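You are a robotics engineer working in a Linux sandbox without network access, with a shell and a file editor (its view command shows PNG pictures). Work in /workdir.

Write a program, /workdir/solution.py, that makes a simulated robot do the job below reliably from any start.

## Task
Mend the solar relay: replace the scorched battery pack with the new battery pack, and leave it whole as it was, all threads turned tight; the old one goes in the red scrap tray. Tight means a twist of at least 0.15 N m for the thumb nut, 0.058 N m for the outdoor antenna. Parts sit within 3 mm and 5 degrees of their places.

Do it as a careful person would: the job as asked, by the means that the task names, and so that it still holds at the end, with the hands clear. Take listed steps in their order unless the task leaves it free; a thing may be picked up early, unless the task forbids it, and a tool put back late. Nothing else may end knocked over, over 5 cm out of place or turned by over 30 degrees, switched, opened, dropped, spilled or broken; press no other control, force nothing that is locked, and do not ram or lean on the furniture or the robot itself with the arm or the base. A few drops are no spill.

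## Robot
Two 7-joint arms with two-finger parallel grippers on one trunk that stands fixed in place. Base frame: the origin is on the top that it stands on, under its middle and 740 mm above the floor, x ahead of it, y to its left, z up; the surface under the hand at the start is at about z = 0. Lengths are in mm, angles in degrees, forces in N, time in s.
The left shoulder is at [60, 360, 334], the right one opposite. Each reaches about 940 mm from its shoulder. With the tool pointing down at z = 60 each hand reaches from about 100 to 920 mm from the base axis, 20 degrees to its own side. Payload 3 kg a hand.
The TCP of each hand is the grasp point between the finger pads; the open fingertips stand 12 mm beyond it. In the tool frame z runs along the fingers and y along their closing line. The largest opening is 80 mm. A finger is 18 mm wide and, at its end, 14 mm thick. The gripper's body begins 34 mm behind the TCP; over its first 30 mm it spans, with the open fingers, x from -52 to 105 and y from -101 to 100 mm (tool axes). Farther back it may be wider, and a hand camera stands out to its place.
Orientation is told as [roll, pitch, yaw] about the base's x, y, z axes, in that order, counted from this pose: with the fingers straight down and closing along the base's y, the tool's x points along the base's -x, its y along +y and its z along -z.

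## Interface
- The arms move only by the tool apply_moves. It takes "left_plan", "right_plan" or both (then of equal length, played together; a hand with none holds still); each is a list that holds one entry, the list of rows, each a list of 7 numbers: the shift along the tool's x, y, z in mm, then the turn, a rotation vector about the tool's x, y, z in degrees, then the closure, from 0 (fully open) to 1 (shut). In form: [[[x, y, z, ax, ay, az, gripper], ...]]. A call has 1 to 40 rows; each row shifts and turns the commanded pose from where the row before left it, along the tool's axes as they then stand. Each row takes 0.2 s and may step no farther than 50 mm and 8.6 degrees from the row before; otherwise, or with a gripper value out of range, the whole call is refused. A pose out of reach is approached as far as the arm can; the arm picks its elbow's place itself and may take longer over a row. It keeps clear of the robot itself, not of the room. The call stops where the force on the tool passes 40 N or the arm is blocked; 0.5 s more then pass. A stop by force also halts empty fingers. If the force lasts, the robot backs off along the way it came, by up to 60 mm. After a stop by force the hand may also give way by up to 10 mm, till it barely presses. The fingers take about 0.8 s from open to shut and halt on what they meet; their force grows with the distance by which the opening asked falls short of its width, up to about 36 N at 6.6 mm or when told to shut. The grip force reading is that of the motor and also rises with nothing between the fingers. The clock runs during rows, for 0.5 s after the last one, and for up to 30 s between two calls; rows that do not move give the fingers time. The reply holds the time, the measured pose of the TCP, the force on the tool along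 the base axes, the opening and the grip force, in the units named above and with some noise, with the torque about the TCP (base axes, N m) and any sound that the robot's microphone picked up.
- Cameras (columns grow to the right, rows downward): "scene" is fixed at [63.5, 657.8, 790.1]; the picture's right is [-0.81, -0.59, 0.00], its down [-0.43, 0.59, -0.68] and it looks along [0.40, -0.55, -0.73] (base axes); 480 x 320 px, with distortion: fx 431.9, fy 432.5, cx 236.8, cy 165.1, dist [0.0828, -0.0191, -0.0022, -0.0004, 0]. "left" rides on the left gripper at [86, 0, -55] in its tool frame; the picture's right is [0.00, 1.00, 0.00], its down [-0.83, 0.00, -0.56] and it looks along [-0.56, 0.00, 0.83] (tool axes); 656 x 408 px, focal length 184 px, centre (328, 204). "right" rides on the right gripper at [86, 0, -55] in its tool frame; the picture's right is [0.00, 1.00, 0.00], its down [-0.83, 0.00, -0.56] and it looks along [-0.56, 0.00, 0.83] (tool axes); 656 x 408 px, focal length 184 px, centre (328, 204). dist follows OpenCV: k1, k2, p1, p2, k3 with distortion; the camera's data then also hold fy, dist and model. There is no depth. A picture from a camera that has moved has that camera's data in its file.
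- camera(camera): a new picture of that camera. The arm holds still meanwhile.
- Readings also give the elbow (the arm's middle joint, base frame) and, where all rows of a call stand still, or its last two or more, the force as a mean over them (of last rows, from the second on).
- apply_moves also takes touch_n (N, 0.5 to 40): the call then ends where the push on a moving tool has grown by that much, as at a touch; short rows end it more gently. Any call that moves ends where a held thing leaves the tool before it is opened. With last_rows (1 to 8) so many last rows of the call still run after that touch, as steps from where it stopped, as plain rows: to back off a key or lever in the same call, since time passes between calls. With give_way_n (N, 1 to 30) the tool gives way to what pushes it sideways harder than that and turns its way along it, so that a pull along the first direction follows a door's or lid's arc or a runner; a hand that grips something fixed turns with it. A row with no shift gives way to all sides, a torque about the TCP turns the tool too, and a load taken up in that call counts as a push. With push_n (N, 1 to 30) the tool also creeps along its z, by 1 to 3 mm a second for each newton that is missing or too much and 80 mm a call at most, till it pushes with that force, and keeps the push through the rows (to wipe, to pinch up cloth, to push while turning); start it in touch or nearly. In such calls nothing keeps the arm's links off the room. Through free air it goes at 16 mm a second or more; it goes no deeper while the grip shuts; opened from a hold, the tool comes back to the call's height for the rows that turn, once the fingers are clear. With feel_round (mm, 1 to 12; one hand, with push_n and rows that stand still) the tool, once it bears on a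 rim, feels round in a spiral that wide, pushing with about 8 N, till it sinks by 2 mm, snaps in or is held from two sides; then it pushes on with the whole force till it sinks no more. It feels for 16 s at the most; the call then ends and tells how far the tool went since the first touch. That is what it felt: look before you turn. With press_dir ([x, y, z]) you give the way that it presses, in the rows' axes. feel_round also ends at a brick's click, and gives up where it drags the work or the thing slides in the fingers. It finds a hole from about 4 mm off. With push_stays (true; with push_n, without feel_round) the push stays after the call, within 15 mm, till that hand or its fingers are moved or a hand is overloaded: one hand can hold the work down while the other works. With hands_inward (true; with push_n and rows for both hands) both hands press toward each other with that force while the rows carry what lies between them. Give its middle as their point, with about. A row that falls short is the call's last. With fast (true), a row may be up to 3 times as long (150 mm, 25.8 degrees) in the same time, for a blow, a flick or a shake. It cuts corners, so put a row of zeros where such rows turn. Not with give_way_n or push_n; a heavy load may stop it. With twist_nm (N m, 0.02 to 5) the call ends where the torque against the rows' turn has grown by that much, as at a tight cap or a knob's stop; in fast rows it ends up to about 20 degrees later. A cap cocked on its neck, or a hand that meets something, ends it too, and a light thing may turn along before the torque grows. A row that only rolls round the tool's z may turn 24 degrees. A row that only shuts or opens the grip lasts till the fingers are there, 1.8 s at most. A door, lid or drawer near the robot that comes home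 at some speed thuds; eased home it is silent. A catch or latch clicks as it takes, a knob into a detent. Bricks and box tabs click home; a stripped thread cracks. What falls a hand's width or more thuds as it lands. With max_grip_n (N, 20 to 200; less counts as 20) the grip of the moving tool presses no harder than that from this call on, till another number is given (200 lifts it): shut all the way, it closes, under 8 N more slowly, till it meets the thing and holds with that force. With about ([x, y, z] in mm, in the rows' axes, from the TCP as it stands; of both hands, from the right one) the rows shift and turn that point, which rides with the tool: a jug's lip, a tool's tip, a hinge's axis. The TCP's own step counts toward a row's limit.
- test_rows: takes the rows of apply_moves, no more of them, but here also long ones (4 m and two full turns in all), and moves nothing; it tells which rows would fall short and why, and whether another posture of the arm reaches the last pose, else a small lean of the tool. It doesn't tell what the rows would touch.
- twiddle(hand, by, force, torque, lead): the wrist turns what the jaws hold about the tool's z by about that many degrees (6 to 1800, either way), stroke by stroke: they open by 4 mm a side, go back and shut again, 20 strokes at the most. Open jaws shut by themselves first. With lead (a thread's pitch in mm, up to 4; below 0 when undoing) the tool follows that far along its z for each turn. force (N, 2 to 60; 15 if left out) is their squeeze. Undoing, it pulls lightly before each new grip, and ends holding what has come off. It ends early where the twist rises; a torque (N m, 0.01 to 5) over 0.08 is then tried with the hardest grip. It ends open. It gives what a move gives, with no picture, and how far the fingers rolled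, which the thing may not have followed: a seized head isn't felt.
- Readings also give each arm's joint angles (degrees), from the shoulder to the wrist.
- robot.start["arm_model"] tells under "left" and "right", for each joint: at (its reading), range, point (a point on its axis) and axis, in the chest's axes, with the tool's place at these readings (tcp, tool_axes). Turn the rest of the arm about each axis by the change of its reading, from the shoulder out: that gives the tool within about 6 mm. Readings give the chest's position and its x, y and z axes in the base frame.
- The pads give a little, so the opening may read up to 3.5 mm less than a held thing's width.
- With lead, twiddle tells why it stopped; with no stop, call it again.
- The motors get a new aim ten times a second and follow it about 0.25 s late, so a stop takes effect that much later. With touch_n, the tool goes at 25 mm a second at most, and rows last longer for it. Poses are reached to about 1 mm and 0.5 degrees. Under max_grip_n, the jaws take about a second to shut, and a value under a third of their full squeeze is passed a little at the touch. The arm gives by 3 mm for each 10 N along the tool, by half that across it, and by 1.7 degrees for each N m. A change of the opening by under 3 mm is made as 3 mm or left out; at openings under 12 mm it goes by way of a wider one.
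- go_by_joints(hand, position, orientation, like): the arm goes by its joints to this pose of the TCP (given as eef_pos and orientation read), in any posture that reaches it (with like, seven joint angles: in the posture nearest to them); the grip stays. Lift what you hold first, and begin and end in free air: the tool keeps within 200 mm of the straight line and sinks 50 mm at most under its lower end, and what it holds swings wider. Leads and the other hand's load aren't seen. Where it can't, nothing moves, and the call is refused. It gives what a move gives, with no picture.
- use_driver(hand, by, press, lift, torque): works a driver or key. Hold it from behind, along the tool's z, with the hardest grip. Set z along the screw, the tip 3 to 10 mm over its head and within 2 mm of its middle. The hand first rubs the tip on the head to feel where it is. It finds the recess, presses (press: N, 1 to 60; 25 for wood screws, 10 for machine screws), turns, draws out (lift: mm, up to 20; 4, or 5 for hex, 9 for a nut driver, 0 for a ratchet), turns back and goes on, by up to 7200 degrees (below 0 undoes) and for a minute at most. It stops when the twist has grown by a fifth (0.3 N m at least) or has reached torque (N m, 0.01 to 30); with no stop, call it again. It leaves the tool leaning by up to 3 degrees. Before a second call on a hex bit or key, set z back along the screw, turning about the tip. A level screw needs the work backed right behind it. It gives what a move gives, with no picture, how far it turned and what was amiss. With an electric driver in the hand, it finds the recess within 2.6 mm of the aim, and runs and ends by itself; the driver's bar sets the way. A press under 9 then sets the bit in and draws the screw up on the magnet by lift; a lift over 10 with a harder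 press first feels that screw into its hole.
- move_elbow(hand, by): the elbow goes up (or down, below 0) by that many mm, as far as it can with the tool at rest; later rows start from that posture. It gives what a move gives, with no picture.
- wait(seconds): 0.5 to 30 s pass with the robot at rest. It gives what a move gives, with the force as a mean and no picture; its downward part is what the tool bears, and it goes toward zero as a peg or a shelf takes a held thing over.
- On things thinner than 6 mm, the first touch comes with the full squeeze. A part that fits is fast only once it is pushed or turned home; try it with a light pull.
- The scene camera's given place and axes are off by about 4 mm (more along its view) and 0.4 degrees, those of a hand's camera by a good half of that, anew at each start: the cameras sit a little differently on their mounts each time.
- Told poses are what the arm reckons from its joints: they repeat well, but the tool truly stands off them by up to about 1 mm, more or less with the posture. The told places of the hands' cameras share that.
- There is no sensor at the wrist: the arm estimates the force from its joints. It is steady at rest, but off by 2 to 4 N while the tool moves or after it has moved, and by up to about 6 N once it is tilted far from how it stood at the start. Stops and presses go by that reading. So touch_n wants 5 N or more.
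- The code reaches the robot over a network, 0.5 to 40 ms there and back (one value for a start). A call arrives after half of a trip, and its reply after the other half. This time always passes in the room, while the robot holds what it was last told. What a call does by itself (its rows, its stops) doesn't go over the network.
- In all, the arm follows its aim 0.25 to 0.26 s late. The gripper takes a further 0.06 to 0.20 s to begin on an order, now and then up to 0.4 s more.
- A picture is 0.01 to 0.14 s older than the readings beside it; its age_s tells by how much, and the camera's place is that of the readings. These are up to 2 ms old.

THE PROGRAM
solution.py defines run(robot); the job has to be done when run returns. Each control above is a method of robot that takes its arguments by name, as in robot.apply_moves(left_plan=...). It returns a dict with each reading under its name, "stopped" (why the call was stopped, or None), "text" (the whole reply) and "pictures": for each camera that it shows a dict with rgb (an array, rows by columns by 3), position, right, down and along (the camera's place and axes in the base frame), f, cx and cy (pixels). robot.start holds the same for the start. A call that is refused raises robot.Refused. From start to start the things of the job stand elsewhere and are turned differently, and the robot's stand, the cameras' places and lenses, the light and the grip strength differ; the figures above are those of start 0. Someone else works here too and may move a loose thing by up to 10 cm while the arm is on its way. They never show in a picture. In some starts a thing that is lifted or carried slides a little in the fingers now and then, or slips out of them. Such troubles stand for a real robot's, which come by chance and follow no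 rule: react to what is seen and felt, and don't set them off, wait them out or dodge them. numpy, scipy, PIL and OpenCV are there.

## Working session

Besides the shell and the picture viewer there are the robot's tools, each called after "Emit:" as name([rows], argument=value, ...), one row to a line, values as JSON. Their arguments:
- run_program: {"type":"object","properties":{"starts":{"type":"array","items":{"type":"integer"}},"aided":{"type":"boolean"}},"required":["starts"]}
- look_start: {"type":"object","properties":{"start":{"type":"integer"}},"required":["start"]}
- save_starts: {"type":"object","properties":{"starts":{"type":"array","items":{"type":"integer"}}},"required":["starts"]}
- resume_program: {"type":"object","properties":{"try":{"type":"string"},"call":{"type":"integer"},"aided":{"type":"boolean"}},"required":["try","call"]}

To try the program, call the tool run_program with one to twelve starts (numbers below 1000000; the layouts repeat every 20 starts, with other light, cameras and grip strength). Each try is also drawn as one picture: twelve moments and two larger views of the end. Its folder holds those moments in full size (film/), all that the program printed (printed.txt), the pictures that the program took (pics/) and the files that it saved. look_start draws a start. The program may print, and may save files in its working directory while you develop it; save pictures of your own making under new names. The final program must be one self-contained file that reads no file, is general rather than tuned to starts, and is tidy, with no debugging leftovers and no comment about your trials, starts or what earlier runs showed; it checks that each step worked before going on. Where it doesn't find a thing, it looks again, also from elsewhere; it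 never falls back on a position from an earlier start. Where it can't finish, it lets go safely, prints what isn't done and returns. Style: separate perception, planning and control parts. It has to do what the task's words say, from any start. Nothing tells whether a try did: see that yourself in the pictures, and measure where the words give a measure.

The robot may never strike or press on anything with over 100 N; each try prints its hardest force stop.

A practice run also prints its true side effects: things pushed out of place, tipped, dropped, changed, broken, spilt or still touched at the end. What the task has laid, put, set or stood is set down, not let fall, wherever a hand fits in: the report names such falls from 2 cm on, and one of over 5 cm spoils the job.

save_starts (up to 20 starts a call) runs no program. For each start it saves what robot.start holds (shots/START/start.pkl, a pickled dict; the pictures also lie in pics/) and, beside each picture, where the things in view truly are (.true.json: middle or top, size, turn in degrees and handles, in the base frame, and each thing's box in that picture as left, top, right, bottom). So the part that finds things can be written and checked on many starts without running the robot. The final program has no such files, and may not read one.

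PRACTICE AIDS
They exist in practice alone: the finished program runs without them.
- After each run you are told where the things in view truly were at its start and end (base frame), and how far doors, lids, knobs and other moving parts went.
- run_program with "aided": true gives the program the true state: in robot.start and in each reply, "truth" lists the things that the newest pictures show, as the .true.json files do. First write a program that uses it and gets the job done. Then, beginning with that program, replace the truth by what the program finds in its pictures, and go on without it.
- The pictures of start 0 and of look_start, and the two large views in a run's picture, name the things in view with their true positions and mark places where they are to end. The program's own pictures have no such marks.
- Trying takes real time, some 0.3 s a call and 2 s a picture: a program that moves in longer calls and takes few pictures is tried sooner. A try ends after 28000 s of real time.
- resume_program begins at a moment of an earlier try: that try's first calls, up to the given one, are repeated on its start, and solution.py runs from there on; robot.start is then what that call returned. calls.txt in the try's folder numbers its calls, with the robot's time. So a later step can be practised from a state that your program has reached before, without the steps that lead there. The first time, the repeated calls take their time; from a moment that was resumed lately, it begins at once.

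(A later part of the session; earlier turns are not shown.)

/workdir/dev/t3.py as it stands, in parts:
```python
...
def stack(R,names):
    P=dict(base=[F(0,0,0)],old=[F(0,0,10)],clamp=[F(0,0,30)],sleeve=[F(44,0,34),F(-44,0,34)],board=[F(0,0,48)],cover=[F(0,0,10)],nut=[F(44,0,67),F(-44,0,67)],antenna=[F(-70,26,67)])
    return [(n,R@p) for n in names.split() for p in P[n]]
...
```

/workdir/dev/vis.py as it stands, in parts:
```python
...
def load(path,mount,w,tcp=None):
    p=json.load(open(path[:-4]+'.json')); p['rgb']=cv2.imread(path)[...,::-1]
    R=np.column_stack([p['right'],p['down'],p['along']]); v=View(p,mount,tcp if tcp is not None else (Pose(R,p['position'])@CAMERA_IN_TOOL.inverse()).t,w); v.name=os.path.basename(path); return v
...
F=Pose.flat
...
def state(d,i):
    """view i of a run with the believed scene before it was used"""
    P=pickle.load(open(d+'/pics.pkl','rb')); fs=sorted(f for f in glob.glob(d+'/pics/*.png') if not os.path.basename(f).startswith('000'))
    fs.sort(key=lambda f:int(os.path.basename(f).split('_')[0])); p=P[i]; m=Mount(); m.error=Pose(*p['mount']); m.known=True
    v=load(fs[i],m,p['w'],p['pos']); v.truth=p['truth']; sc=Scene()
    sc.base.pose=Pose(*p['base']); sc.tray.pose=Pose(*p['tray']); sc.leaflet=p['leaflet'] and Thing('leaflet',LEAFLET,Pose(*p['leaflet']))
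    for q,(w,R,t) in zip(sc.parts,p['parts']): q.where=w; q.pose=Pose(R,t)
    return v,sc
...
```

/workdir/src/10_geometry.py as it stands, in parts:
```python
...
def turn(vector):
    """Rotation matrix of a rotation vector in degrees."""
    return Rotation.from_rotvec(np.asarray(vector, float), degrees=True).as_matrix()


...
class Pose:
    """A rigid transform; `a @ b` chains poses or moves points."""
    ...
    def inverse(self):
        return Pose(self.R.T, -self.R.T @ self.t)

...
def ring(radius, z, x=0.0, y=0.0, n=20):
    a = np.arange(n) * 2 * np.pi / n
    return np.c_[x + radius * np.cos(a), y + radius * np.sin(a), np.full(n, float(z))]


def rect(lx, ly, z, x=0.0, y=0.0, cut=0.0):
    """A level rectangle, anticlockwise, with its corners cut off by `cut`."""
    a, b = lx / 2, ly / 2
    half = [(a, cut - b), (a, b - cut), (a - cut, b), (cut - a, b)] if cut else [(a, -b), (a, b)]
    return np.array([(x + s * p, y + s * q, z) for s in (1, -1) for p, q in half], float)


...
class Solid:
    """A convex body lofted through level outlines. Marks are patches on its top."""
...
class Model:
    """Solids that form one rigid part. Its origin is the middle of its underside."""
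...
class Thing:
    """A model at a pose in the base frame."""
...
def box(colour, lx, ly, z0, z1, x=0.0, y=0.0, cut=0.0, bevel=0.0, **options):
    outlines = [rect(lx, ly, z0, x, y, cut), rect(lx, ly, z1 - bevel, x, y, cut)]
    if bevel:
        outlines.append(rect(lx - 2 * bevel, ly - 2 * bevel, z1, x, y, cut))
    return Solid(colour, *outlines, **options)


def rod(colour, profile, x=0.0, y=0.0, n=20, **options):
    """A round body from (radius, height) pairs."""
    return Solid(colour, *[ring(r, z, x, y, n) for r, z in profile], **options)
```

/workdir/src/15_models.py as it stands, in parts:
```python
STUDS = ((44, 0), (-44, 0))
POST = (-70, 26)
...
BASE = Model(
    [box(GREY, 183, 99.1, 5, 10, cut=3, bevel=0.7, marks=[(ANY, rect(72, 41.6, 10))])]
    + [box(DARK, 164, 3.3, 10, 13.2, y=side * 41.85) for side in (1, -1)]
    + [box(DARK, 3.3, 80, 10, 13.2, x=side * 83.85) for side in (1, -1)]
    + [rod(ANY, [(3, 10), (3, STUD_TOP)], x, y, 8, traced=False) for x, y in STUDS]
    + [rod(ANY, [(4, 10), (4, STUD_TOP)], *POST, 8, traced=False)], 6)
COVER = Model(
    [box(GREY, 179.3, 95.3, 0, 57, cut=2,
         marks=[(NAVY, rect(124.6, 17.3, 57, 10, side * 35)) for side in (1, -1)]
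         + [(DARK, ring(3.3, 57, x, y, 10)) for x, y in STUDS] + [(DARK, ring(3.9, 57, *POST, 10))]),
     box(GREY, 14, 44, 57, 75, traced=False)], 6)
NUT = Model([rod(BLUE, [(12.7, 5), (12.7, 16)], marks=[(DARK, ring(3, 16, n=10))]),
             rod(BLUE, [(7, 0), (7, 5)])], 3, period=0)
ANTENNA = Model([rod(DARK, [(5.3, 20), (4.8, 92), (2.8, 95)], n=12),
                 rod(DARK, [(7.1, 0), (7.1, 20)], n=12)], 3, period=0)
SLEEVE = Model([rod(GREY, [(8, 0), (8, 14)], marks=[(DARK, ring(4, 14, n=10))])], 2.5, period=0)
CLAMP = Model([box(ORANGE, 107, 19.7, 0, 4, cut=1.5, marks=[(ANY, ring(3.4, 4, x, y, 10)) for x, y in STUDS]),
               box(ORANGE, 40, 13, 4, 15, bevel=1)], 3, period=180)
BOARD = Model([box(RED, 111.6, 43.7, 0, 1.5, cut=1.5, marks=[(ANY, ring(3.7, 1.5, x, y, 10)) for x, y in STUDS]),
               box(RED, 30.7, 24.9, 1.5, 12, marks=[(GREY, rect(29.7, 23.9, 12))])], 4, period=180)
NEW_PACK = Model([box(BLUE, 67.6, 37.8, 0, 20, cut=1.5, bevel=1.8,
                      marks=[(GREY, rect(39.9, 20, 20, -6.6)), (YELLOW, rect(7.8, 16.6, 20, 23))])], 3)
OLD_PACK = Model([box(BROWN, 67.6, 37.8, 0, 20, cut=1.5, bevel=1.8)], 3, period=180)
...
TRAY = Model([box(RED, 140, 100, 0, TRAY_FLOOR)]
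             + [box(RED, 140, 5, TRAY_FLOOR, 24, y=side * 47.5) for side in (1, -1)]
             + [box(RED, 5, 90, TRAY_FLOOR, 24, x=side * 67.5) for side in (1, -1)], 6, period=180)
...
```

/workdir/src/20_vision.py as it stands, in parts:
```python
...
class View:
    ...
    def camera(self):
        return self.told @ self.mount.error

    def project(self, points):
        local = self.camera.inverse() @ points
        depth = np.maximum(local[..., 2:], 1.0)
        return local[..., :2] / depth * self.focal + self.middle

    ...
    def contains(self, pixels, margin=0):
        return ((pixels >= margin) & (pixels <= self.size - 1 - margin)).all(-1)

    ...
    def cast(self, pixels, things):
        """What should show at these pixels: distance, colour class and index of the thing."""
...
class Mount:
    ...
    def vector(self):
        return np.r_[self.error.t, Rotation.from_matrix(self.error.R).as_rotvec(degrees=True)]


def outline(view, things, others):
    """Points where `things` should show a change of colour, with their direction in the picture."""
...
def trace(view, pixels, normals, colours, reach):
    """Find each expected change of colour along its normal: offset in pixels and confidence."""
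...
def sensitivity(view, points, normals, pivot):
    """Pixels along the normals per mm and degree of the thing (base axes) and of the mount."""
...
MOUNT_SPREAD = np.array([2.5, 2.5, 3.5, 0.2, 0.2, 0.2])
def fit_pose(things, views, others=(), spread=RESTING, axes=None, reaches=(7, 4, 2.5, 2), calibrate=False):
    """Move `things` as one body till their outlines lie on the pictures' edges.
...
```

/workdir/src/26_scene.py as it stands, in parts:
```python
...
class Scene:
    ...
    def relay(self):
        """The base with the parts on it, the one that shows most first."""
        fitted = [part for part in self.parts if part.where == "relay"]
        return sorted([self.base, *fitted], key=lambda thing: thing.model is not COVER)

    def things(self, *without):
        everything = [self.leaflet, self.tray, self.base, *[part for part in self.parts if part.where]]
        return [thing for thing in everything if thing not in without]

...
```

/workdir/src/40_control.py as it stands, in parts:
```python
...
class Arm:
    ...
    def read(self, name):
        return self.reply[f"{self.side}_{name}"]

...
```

View /workdir/pics/m.png

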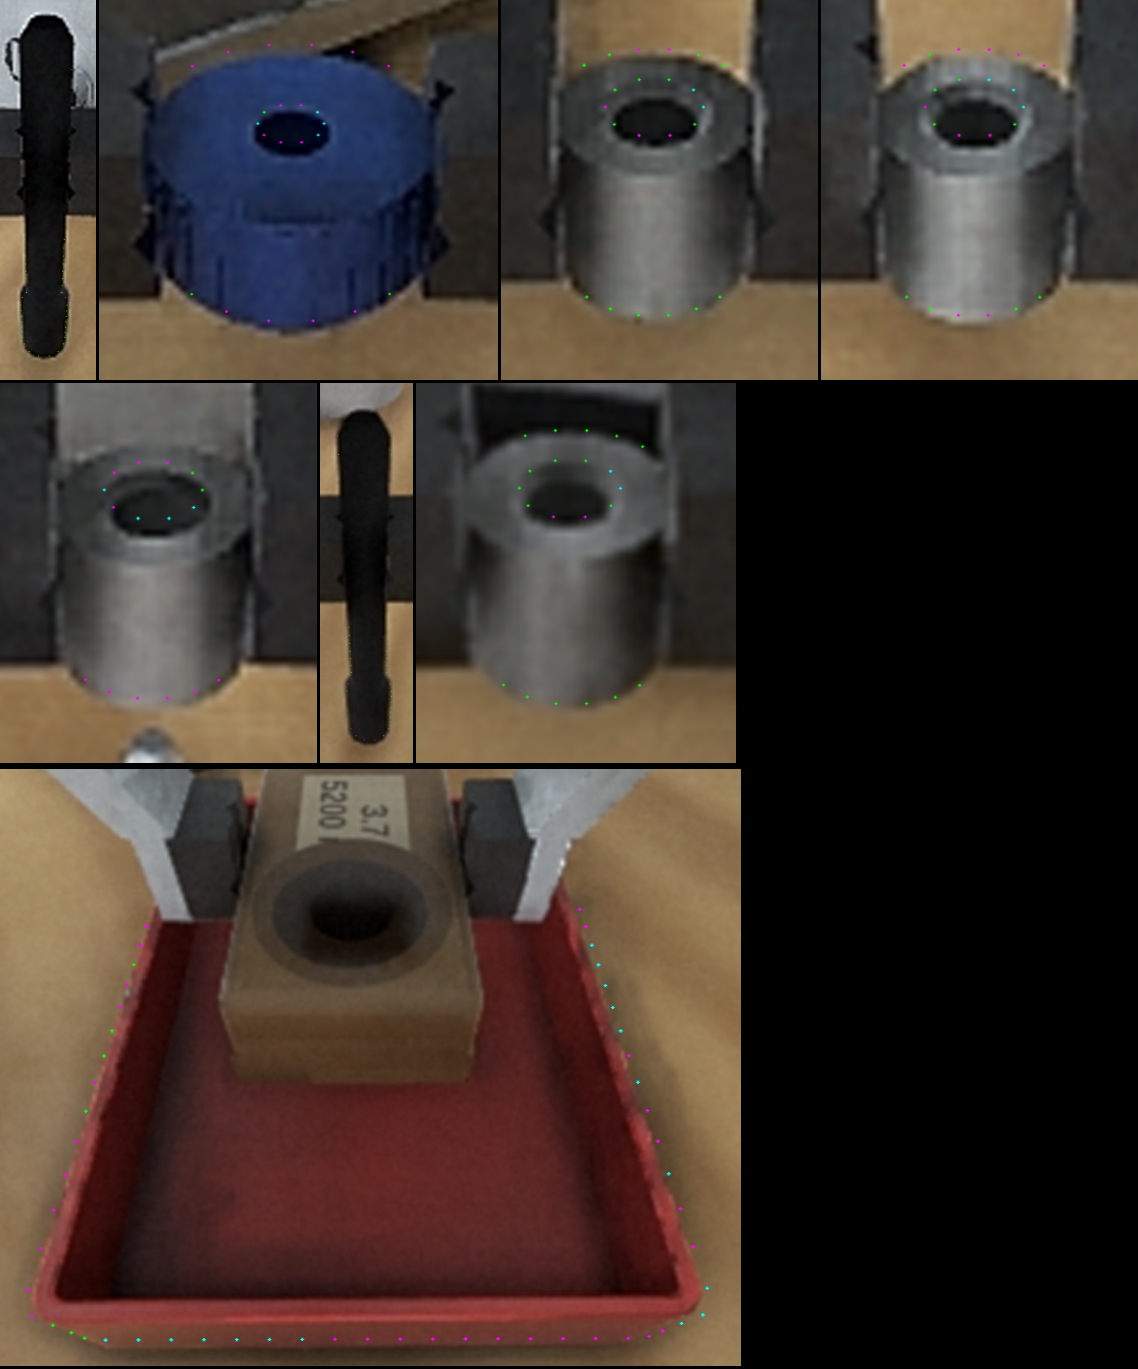

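```bash
cd /workdir && cat > dev/t8.py <<'EOF'
exec(open('dev/vis.py').read())
from scipy.optimize import least_squares
def tray(p):
    lx,ly,bx,by,h,c=p
    o=[rect(bx,by,0,cut=c),rect(lx,ly,h,cut=c)]
    return Model([Solid(RED,*o)],6,180)
def nut(p):
    r,z0,z1,b,rh,r2,b0=p
    return Model([rod(BLUE,[(r-b0,z0),(r,z0+b0),(r,z1-b),(r-b,z1)],marks=[(DARK,ring(rh,z1,n=10))]),rod(BLUE,[(r2,0),(r2,z0)])],3,period=0)
def sleeve(p):
    r,h,b,b0=p
    return Model([rod(GREY,[(r-b0,0),(r,b0),(r,h-b),(r-b,h)])],2.5,period=0)
def antenna(p):
    r0,h0,b0,r1,r2,h2,r3,h3=p
    return Model([rod(DARK,[(r1,h0),(r2,h2),(r3,h3)],n=12),rod(DARK,[(r0-b0,0),(r0,b0),(r0,h0-1),(r0-1,h0)],n=12)],3,period=0)
runs=[f'runs/024_start{s}' for s in (1,7,15)]
S={d:[state(d,i) for i in range(4,len(pickle.load(open(d+'/pics.pkl','rb'))))] for d in runs}
def groups(ks):
    G=[]
    for d in runs:
        for k in ks:
            g=[]
            for v,sc in S[d][4:]:
                t=sc.tray if k<0 else sc.parts[k]
                if k>=0 and t.where!='table': continue
                if k<0 and sc.old_pack.where=='tray': continue
                if g and np.linalg.norm(t.pose.t-g[0][1].pose.t)>6: continue
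                dist=np.linalg.norm(v.camera.t-t.centre)
                if dist<(330 if k<0 else 230) and v.contains(v.project(t.centre),15) and v.cast(v.project(t.centre)[None],sc.things(t))[0][0]>dist: g.append((v,t,sc.things(t)))
            g.sort(key=lambda x:np.linalg.norm(x[0].camera.t-x[1].centre))
            if len(g)>1: G.append(g[:10])
    return G
def refine(make,p0,ks,prior):
    G=groups(ks); p=np.array(p0,float); poses=[g[0][1].pose for g in G]; print(make.__name__,[len(g) for g in G])
    for it in range(7):
        A=[];b=[];w=[]; M=make(p); n=len(p)
        for gi,g in enumerate(G):
            for v,t,oth in g:
                T=Thing('x',M,poses[gi]); pts,pix,nr,col=outline(v,[T],oth)
                if not len(pts): continue
                off,conf=trace(v,pix,nr,col,4 if it<2 else 2.5)
                loc=poses[gi].inverse()@pts; idx=np.argmin(((loc[:,None]-M.points)**2).sum(-1),1)
                J=np.zeros((len(pts),n+3*len(G)))
                for j in range(n):
                    for e in (1e-4,-1e-4):
                        q=p.copy(); q[j]+=e; M2=make(q)
                        if len(M2.points)==len(M.points): break
                    J[:,j]=((v.project(poses[gi]@M2.points[idx])-pix)*nr).sum(1)/e
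                J[:,n+3*gi:n+3*gi+3]=sensitivity(v,pts,nr,poses[gi].t)[:,[0,1,5]]
                A.append(J);b.append(off);w.append(conf)
        A=np.vstack(A);b=np.concatenate(b);w=np.concatenate(w); x=np.zeros(A.shape[1])
        lam=np.r_[1/np.square(prior),np.tile([.01,.01,.1 if ks[0]<0 else 1e6],len(G))]; pr=np.r_[p-p0,np.zeros(3*len(G))]
        for sc_ in (3,2,1,.7):
            W=w/(1+((b-A@x)/sc_)**2)**2/.5**2; x=np.linalg.solve(A.T*W@A+np.diag(lam),A.T@(W*b)-lam*pr)
        p=p+x[:n]; p[p<.05]=.05
        for gi in range(len(G)): u=x[n+3*gi:n+3*gi+3]; poses[gi]=F(poses[gi].t[0]+u[0],poses[gi].t[1]+u[1],0,poses[gi].yaw+u[2])
        if it in (0,6): print(np.round(p,2).tolist(),'med',np.median(abs(b)).round(2),'inl',np.mean((abs(b)<.9)&(w>.25)).round(2),len(b))
refine(tray,[139,99,138,98,24,2],[-1],[5,5,5,5,1,2])
refine(nut,[12.7,5,16,.5,3,7,.5],[1,2],[1,1,1,1,1,1,1])
refine(sleeve,[8,14,.3,.3],[5,6],[1,1,.5,.5])
refine(antenna,[7.1,20,.5,5.3,4.8,92,2.8,95],[0],[1,2,1,1,1,2,1,1])
EOF
python3 dev/t8.py
```

```text
tray [2]
[138.76, 99.12, 138.53, 98.92, 23.73, 2.86] med 0.36 inl 0.85 95
[139.37, 99.11, 138.61, 99.44, 23.62, 2.82] med 0.12 inl 0.93 97
nut [10, 10, 10, 6]
[12.88, 4.28, 15.15, 0.29, 3.28, 7.32, 0.24] med 1.31 inl 0.33 1280
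[12.96, 4.01, 15.13, 0.36, 3.35, 5.88, 0.43] med 0.31 inl 0.69 1238
sleeve [10, 7, 9]
[8.0, 13.2, 0.05, 0.05] med 0.51 inl 0.74 816
[8.0, 13.19, 0.05, 0.05] med 0.32 inl 0.85 820
antenna [10, 5, 10]
[7.37, 20.4, 0.05, 5.47, 4.91, 92.38, 4.35, 93.6] med 1.45 inl 0.29 1509
[7.38, 24.34, 0.05, 5.42, 4.95, 92.51, 3.37, 95.08] med 0.22 inl 0.92 1539
```

```bash
cd /workdir && cat > dev/ba.py <<'EOF'
exec(open('dev/vis.py').read())
import sys
def m_base(lx,ly,b,rx,ry,rw,rh,rl):
    return Model([box(GREY,lx,ly,5,10,cut=3,bevel=b,marks=[(ANY,rect(72,41.6,10))])]+[box(DARK,rl,rw,10,rh,y=s*ry) for s in (1,-1)]+[box(DARK,rw,80,10,rh,x=s*rx) for s in (1,-1)]+[rod(ANY,[(3,10),(3,76)],x,y,8,traced=False) for x,y in STUDS]+[rod(ANY,[(4,10),(4,76)],*POST,8,traced=False)],6)
def m_cover(lx,ly,b,px,py,ox,oy,h1,h2):
    return Model([box(GREY,lx,ly,0,57,cut=2,bevel=b,marks=[(NAVY,rect(px,py,57,ox,s*oy)) for s in (1,-1)]+[(DARK,ring(h1,57,x,y,10)) for x,y in STUDS]+[(DARK,ring(h2,57,*POST,10))]),box(GREY,14,44,57,75,traced=False)],6)
def m_nut(r,z0,b,rh,r2): return Model([rod(BLUE,[(r,z0),(r,16-b),(r-b,16)],marks=[(DARK,ring(rh,16,n=10))]),rod(BLUE,[(r2,0),(r2,z0)])],3,period=0)
def m_ant(r0,h0,r1,r2,h2,r3,h3): return Model([rod(DARK,[(r1,h0),(r2,h2),(r3,h3)],n=12),rod(DARK,[(r0,0),(r0,h0)],n=12)],3,period=0)
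def m_sleeve(r,b): return Model([rod(GREY,[(r-b,0),(r,b),(r,14-b),(r-b,14)],marks=[(ANY,ring(4,14,n=10))])],2.5,period=0)
def m_clamp(lx,ly,bx,by,b): return Model([box(ORANGE,lx,ly,0,4,cut=1.5,marks=[(ANY,ring(3.4,4,x,y,10)) for x,y in STUDS]),box(ORANGE,bx,by,4,15,bevel=b)],3,period=180)
def m_board(lx,ly,t,cx,cy,h,mx,my): return Model([box(RED,lx,ly,0,t,cut=1.5,marks=[(ANY,ring(3.7,t,x,y,10)) for x,y in STUDS]),box(RED,cx,cy,t,h,marks=[(GREY,rect(mx,my,h))])],4,period=180)
def m_new(lx,ly,b,gx,gy,go,yx,yy,yo): return Model([box(BLUE,lx,ly,0,20,cut=1.5,bevel=b,marks=[(GREY,rect(gx,gy,20,go)),(YELLOW,rect(yx,yy,20,yo))])],3)
def m_old(lx,ly,b): return Model([box(BROWN,lx,ly,0,20,cut=1.5,bevel=b)],3,period=180)
def m_tray(lx,ly,h): return Model([box(RED,lx,ly,0,h,cut=3)],6,period=180)
SP={BASE:(m_base,[183,99.1,.7,83.85,41.85,3.3,13.2,164]),COVER:(m_cover,[179.6,95.6,.5,124.6,17.3,10,35,3.3,3.9]),NUT:(m_nut,[12.8,4.5,.5,3.3,6.5]),ANTENNA:(m_ant,[7.3,24,5.4,4.95,92.8,3.3,95.5]),SLEEVE:(m_sleeve,[8,.3]),CLAMP:(m_clamp,[107,19.7,40,13,1]),BOARD:(m_board,[111.6,43.7,1.5,30.7,24.9,12,29.7,23.9]),NEW_PACK:(m_new,[67.6,37.8,1.8,39.9,20,-6.6,7.8,16.6,23]),OLD_PACK:(m_old,[67.6,37.8,1.8]),TRAY:(m_tray,[139.3,99.1,24])}
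runs=sys.argv[1:]
par={k:np.array(v[1],float) for k,v in SP.items()}; off={};n=0
for k in par: off[k]=n; n+=len(par[k])
obs=[]; mounts=[]; groups=[]
for r,d in enumerate(runs):
    N=len(pickle.load(open(d+'/pics.pkl','rb'))); St=[state(d,i) for i in range(4,N)]; side=pickle.load(open(d+'/pics.pkl','rb'))
    m=St[-1][0].mount; mounts.append(m); last={}
    for j,(v,sc) in enumerate(St):
        if side[j+4]['side']!=side[-1]['side']: continue
        v.mount=m; hand=[p for p in sc.parts if p.where=='hand']
        for key,body in [('relay',sc.relay())]+[(i,[p]) for i,p in enumerate(sc.parts) if p.where=='table']+[('tray',[sc.tray])]:
            c=body[0].centre; dist=np.linalg.norm(v.camera.t-c)
            if dist>(420 if j<4 else 230) or not v.contains(v.project(c),10): continue
            f=fit_pose(body,[v],sc.things(*body))
            if f.quality<.4: continue
            g=last.get(key)
            if g is None or (key=='relay' and j>=4) or np.linalg.norm(groups[g].t-f.pose.t)>2.5: groups.append(f.pose); g=last[key]=len(groups)-1
            obs.append((r,v,g,[(t.model,body[0].pose.inverse()@t.pose) for t in body],sc.things(*body)))
print(len(obs),len(groups)); m0=[m.vector() for m in mounts]
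NP=n+6*len(runs)+3*len(groups)
for it in range(5):
    M={k:SP[k][0](*par[k]) for k in par}; D={}
    for k in par:
        D[k]=[]
        for j in range(len(par[k])):
            for e in (1e-4,-1e-4):
                q=par[k].copy(); q[j]+=e; M2=SP[k][0](*q)
                if len(M2.points)==len(M[k].points): break
            D[k].append((M2.points-M[k].points)/e)
    H=np.zeros((NP,NP)); G=np.zeros(NP); res={k:[] for k in par}
    for r,v,g,body,oth in obs:
        T=[Thing('x',M[k],groups[g]@rel) for k,rel in body]
        for (k,_),t in zip(body,T):
            pts,pix,nr,col=outline(v,[t],[x for x in T if x is not t]+oth)
            if not len(pts): continue
            o,conf=trace(v,pix,nr,col,3); S=sensitivity(v,pts,nr,groups[g].t)
            idx=np.argmin((((t.pose.inverse()@pts)[:,None]-M[k].points)**2).sum(-1),1)
            J=np.c_[np.stack([((dp[idx]@t.pose.R.T)*S[:,:3]).sum(1) for dp in D[k]],1),S[:,6:],S[:,[0,1,5]]]
            ix=np.r_[off[k]+np.arange(len(par[k])),n+6*r+np.arange(6),n+6*len(runs)+3*g+np.arange(3)]
            w=conf/(1+(o/(1.5 if it<2 else .8))**2)**2/.6**2
            H[np.ix_(ix,ix)]+=J.T*w@J; G[ix]+=J.T@(w*o); res[k]+=list((abs(o)<.9)&(conf>.25))
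    lam=np.r_[np.full(n,2.),np.tile(1/MOUNT_SPREAD**2,len(runs)),np.full(3*len(groups),.1)]
    pr=np.r_[np.concatenate([par[k]-SP[k][1] for k in par]),np.concatenate([m.vector() for m in mounts]),np.zeros(3*len(groups))]
    x=np.linalg.solve(H+np.diag(lam),G-lam*pr)
    for k in par: par[k]=par[k]+x[off[k]:off[k]+len(par[k])]; par[k][(par[k]<.05)&(np.array(SP[k][1])>0)]=.05
    for r,m in enumerate(mounts): u=m.vector()+x[n+6*r:n+6*r+6]; m.error=Pose(turn(u[3:]),u[:3])
    for g in range(len(groups)): u=x[n+6*len(runs)+3*g:][:3]; p=groups[g]; groups[g]=F(p.t[0]+u[0],p.t[1]+u[1],p.t[2],p.yaw+u[2])
    print(it,[round(float(np.mean(res[k])),2) if res[k] else None for k in par],flush=True)
for k in par: print(SP[k][0].__name__,np.round(par[k],2).tolist())
for m,a in zip(mounts,m0): print(np.round(m.vector()-a,2).tolist())
EOF
time python3 dev/ba.py runs/024_start1 runs/024_start7 runs/024_start15
```

```text
279 108
0 [0.86, 0.89, 0.54, 0.75, 0.56, 0.7, 0.76, 0.61, 0.54, 0.66]
1 [0.86, 0.92, 0.71, 0.97, 0.81, 0.73, 0.86, 0.87, 0.75, 0.76]
2 [0.86, 0.93, 0.72, 0.97, 0.83, 0.73, 0.88, 0.89, 0.75, 0.78]
3 [0.86, 0.93, 0.72, 0.97, 0.83, 0.72, 0.88, 0.88, 0.74, 0.78]
4 [0.85, 0.93, 0.72, 0.97, 0.82, 0.72, 0.88, 0.89, 0.74, 0.76]
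m_base [184.29, 99.96, 0.69, 84.39, 42.27, 3.42, 13.35, 164.29]
m_cover [180.4, 96.06, 0.37, 125.09, 17.59, 10.08, 35.12, 3.64, 4.15]
m_nut [12.9, 4.82, 0.55, 3.33, 7.24]
m_ant [7.33, 24.22, 5.39, 4.93, 92.77, 2.92, 96.03]
m_sleeve [8.02, 0.05]
m_clamp [107.38, 20.06, 39.1, 12.97, 0.37]
m_board [111.53, 43.85, 1.59, 30.46, 23.93, 12.25, 30.43, 23.93]
m_new [67.89, 37.81, 1.73, 39.34, 20.01, -6.97, 7.67, 16.62, 22.61]
m_old [67.59, 37.24, 1.94]
m_tray [139.27, 99.53, 23.61]
[-0.02, 0.31, -0.89, 0.02, -0.0, 0.0]
[0.17, 0.35, -0.91, 0.03, -0.07, 0.04]
[0.12, 0.6, -0.78, 0.06, -0.08, 0.16]
real	0m22.625s
user	0m20.161s
sys	0m1.770s
```

```bash
cd /workdir && ls && wc -l src/* && cat build.sh && cat src/00_head.py src/10_geometry.py src/15_models.py src/17_parts.py
```

```text
__pycache__
build.sh
dev
pics
runs
shots
solution.py
src
start0
   26 src/00_head.py
  157 src/10_geometry.py
   35 src/15_models.py
   29 src/17_parts.py
  251 src/20_vision.py
  125 src/22_search.py
   37 src/24_table.py
  122 src/26_scene.py
  248 src/30_planning.py
  127 src/40_control.py
  325 src/50_job.py
 1482 total
#!/bin/sh
# ./build.sh dev | final
cd /workdir
if [ "$1" = final ]; then cat src/*.py | grep -v '# DEV$' > solution.py; else cat src/*.py dev/wrap.py > solution.py; fi
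python3 -m py_compile solution.py && wc -l solution.py
"""Mend the solar relay: open it, swap the battery pack and close it again.

The program has five parts:
  geometry    rigid poses and solid models of the things on the table
  perception  finds those models in the pictures of the hand cameras
  planning    chooses arms, grips, carrying heights and places to lay parts
  control     turns goals into rows for one arm
  job         the steps of the repair, each checked before the next
Lengths are in mm, angles in degrees, forces in N.
"""
import math

import cv2
import numpy as np
from scipy.spatial import ConvexHull
from scipy.spatial.transform import Rotation


class Trouble(Exception):
    """A step has failed in a way that trying again will not mend."""


class Lost(Exception):
    """The hand no longer holds what it should."""


# =============================================================================
# Geometry
# =============================================================================

def turn(vector):
    """Rotation matrix of a rotation vector in degrees."""
    return Rotation.from_rotvec(np.asarray(vector, float), degrees=True).as_matrix()


def wrap(angle, period=360.0):
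    return (angle + period / 2) % period - period / 2


def unit(v):
    return v / np.maximum(np.linalg.norm(v, axis=-1, keepdims=True), 1e-9)


class Pose:
    """A rigid transform; `a @ b` chains poses or moves points."""

    def __init__(self, R=None, t=(0, 0, 0)):
        self.R = np.eye(3) if R is None else R
        self.t = np.array(t, float)

    @staticmethod
    def flat(x, y, z=0.0, yaw=0.0):
        return Pose(turn([0, 0, yaw]), (x, y, z))

    def __matmul__(self, other):
        if isinstance(other, Pose):
            return Pose(self.R @ other.R, self.R @ other.t + self.t)
        return np.asarray(other, float) @ self.R.T + self.t

    def inverse(self):
        return Pose(self.R.T, -self.R.T @ self.t)

    def shifted(self, x=0.0, y=0.0, z=0.0):
        return Pose(self.R, self.t + (x, y, z))

    @property
    def yaw(self):
        return math.degrees(math.atan2(self.R[1, 0], self.R[0, 0]))

    @property
    def tilt(self):
        return math.degrees(math.acos(np.clip(self.R[2, 2], -1, 1)))


(WOOD, GREY, DARK, BLUE, NAVY, RED, ORANGE, BROWN, YELLOW, ANY, HAND) = range(11)


def ring(radius, z, x=0.0, y=0.0, n=20):
    a = np.arange(n) * 2 * np.pi / n
    return np.c_[x + radius * np.cos(a), y + radius * np.sin(a), np.full(n, float(z))]


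def rect(lx, ly, z, x=0.0, y=0.0, cut=0.0):
    """A level rectangle, anticlockwise, with its corners cut off by `cut`."""
    a, b = lx / 2, ly / 2
    half = [(a, cut - b), (a, b - cut), (a - cut, b), (cut - a, b)] if cut else [(a, -b), (a, b)]
    return np.array([(x + s * p, y + s * q, z) for s in (1, -1) for p, q in half], float)


def along_edge(a, b, spacing):
    n = max(1, round(float(np.linalg.norm(b - a)) / spacing))
    return a + np.outer((np.arange(n) + 0.5) / n, b - a)


class Solid:
    """A convex body lofted through level outlines. Marks are patches on its top."""

    def __init__(self, colour, *outlines, marks=(), traced=True):
        self.colour, self.outlines, self.marks, self.traced = colour, outlines, marks, traced
        self.corners = np.vstack(outlines)
        self.centre = self.corners.mean(0)
        self.radius = np.linalg.norm(self.corners - self.centre, axis=1).max()
        n = len(outlines[0])
        self.faces = [outlines[0][::-1], outlines[-1]]
        for low, high in zip(outlines, outlines[1:]):
            self.faces += [np.array([low[i], low[(i + 1) % n], high[(i + 1) % n], high[i]]) for i in range(n)]
        self.normals = unit(np.array([np.cross(f[2] - f[0], f[1] - f[-1]) * -1 for f in self.faces]))
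        self.offsets = np.array([f[0] @ m for f, m in zip(self.faces, self.normals)])

    def edges(self):
        """Each edge as its two ends and the normals of the faces that meet there."""
        n, levels, normals = len(self.outlines[0]), len(self.outlines), self.normals
        for k, outline in enumerate(self.outlines):
            for i in range(n):
                below = normals[0] if k == 0 else normals[2 + (k - 1) * n + i]
                above = normals[1] if k == levels - 1 else normals[2 + k * n + i]
                yield outline[i], outline[(i + 1) % n], below, above
                if k < levels - 1:
                    yield outline[i], self.outlines[k + 1][i], above, normals[2 + k * n + (i - 1) % n]
        for _, outline in self.marks:
            for a, b in zip(outline, np.roll(outline, -1, 0)):
                yield a, b, normals[1], -normals[1]

    def colour_at(self, points, on_top):
        colours = np.full(len(points), self.colour)
        for colour, outline in self.marks:
            sides = np.roll(outline, -1, 0) - outline
            gap = points[:, None, :2] - outline[:, :2]
            inside = (sides[:, 0] * gap[..., 1] - sides[:, 1] * gap[..., 0] >= 0).all(1)
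            colours[inside & on_top] = colour
        return colours

    def hit(self, origin, rays):
        """Where rays enter the body: distance (inf for a miss) and face."""
        slope = rays @ self.normals.T
        slope[np.abs(slope) < 1e-9] = 1e-9
        reach = (self.offsets - self.normals @ origin) / slope
        entering = np.where(slope < 0, reach, -np.inf)
        near, far = entering.max(1), np.where(slope > 0, reach, np.inf).min(1)
        return np.where((near < far) & (near > 0), near, np.inf), entering.argmax(1)


class Model:
    """Solids that form one rigid part. Its origin is the middle of its underside."""

    def __init__(self, solids, spacing=4.0, period=360.0):
        self.solids, self.period = solids, period
        self.colour = solids[0].colour
        self.corners = np.vstack([s.corners for s in solids])
        self.centre = (self.corners.min(0) + self.corners.max(0)) / 2
        self.radius = np.linalg.norm(self.corners - self.centre, axis=1).max()
        self.height = self.corners[:, 2].max()
        rows = [(p, unit(b - a), n1, n2) for s in solids if s.traced for a, b, n1, n2 in s.edges()
                for p in along_edge(a, b, spacing)]
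        self.points, self.tangents, self.left, self.right = np.array(rows).reshape(-1, 4, 3).transpose(1, 0, 2)


class Thing:
    """A model at a pose in the base frame."""

    def __init__(self, name, model, pose):
        self.name, self.model, self.pose = name, model, pose

    def at(self, pose):
        return Thing(self.name, self.model, pose)

    @property
    def centre(self):
        return self.pose @ self.model.centre


def box(colour, lx, ly, z0, z1, x=0.0, y=0.0, cut=0.0, bevel=0.0, **options):
    outlines = [rect(lx, ly, z0, x, y, cut), rect(lx, ly, z1 - bevel, x, y, cut)]
    if bevel:
        outlines.append(rect(lx - 2 * bevel, ly - 2 * bevel, z1, x, y, cut))
    return Solid(colour, *outlines, **options)


def rod(colour, profile, x=0.0, y=0.0, n=20, **options):
    """A round body from (radius, height) pairs."""
    return Solid(colour, *[ring(r, z, x, y, n) for r, z in profile], **options)


STUDS = ((44, 0), (-44, 0))
POST = (-70, 26)
STUD_TOP = 76
ALL_ROUND = tuple(range(0, 360, 15))

BASE = Model(
    [box(GREY, 183, 99.1, 5, 10, cut=3, bevel=0.7, marks=[(ANY, rect(72, 41.6, 10))])]
    + [box(DARK, 164, 3.3, 10, 13.2, y=side * 41.85) for side in (1, -1)]
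    + [box(DARK, 3.3, 80, 10, 13.2, x=side * 83.85) for side in (1, -1)]
    + [rod(ANY, [(3, 10), (3, STUD_TOP)], x, y, 8, traced=False) for x, y in STUDS]
    + [rod(ANY, [(4, 10), (4, STUD_TOP)], *POST, 8, traced=False)], 6)
COVER = Model(
    [box(GREY, 179.3, 95.3, 0, 57, cut=2,
         marks=[(NAVY, rect(124.6, 17.3, 57, 10, side * 35)) for side in (1, -1)]
         + [(DARK, ring(3.3, 57, x, y, 10)) for x, y in STUDS] + [(DARK, ring(3.9, 57, *POST, 10))]),
     box(GREY, 14, 44, 57, 75, traced=False)], 6)
NUT = Model([rod(BLUE, [(12.7, 5), (12.7, 16)], marks=[(DARK, ring(3, 16, n=10))]),
             rod(BLUE, [(7, 0), (7, 5)])], 3, period=0)
ANTENNA = Model([rod(DARK, [(5.3, 20), (4.8, 92), (2.8, 95)], n=12),
                 rod(DARK, [(7.1, 0), (7.1, 20)], n=12)], 3, period=0)
SLEEVE = Model([rod(GREY, [(8, 0), (8, 14)], marks=[(DARK, ring(4, 14, n=10))])], 2.5, period=0)
CLAMP = Model([box(ORANGE, 107, 19.7, 0, 4, cut=1.5, marks=[(ANY, ring(3.4, 4, x, y, 10)) for x, y in STUDS]),
               box(ORANGE, 40, 13, 4, 15, bevel=1)], 3, period=180)
BOARD = Model([box(RED, 111.6, 43.7, 0, 1.5, cut=1.5, marks=[(ANY, ring(3.7, 1.5, x, y, 10)) for x, y in STUDS]),
               box(RED, 30.7, 24.9, 1.5, 12, marks=[(GREY, rect(29.7, 23.9, 12))])], 4, period=180)
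NEW_PACK = Model([box(BLUE, 67.6, 37.8, 0, 20, cut=1.5, bevel=1.8,
                      marks=[(GREY, rect(39.9, 20, 20, -6.6)), (YELLOW, rect(7.8, 16.6, 20, 23))])], 3)
OLD_PACK = Model([box(BROWN, 67.6, 37.8, 0, 20, cut=1.5, bevel=1.8)], 3, period=180)
TRAY_FLOOR = 4
TRAY = Model([box(RED, 140, 100, 0, TRAY_FLOOR)]
             + [box(RED, 140, 5, TRAY_FLOOR, 24, y=side * 47.5) for side in (1, -1)]
             + [box(RED, 5, 90, TRAY_FLOOR, 24, x=side * 67.5) for side in (1, -1)], 6, period=180)
LEAFLET = Model([Solid(GREY, rect(420, 170, 0, y=-11), rect(420, 2, 265, y=39))], 14)


class Part(Thing):
    """A part of the relay: its slot there, where it is now and how it is gripped.

    height: of the grip over its underside. opening: of the jaws on the way to it. width: that they read on it.
    yaws: of the tool against the part's x axis. turns, torque: of its thread, if it has one.
    """

    def __init__(self, name, model, slot, height, opening, width, yaws=ALL_ROUND, turns=0, torque=0.0):
        super().__init__(name, model, Pose())
        self.slot, self.where = Pose.flat(*slot), "relay"
        self.height, self.opening, self.width, self.yaws = height, opening, width, yaws
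        self.turns, self.torque = turns, torque

    def opening_at(self, where):
        return self.width + 8 if where == "tray" else self.opening


def relay_parts():
    """The parts in the order in which they come off, and the new pack last."""
    return [Part("antenna", ANTENNA, (*POST, 67), 71, 22, 9.6, turns=3, torque=0.09),
            *[Part("thumb nut", NUT, (*stud, 67), 14.5, 32, 24.4, turns=6, torque=0.2) for stud in STUDS],
            Part("cover", COVER, (0, 0, 10), 71, 32, 13.9, (90, 270)),
            Part("board", BOARD, (0, 0, 48), 15.3, 42, 22.9, (0, 180)),
            *[Part("sleeve", SLEEVE, (*stud, 34), 14.5, 28, 15.1, (0, 180)) for stud in STUDS],
            Part("clamp", CLAMP, (0, 0, 30), 17.3, 28, 13.0, (0, 180)),
            Part("old pack", OLD_PACK, (0, 0, 10), 23.4, 54, 37.4, (0, 180)),
            Part("new pack", NEW_PACK, (0, 0, 10), 23.4, 54, 37.4, (0, 180))]
```

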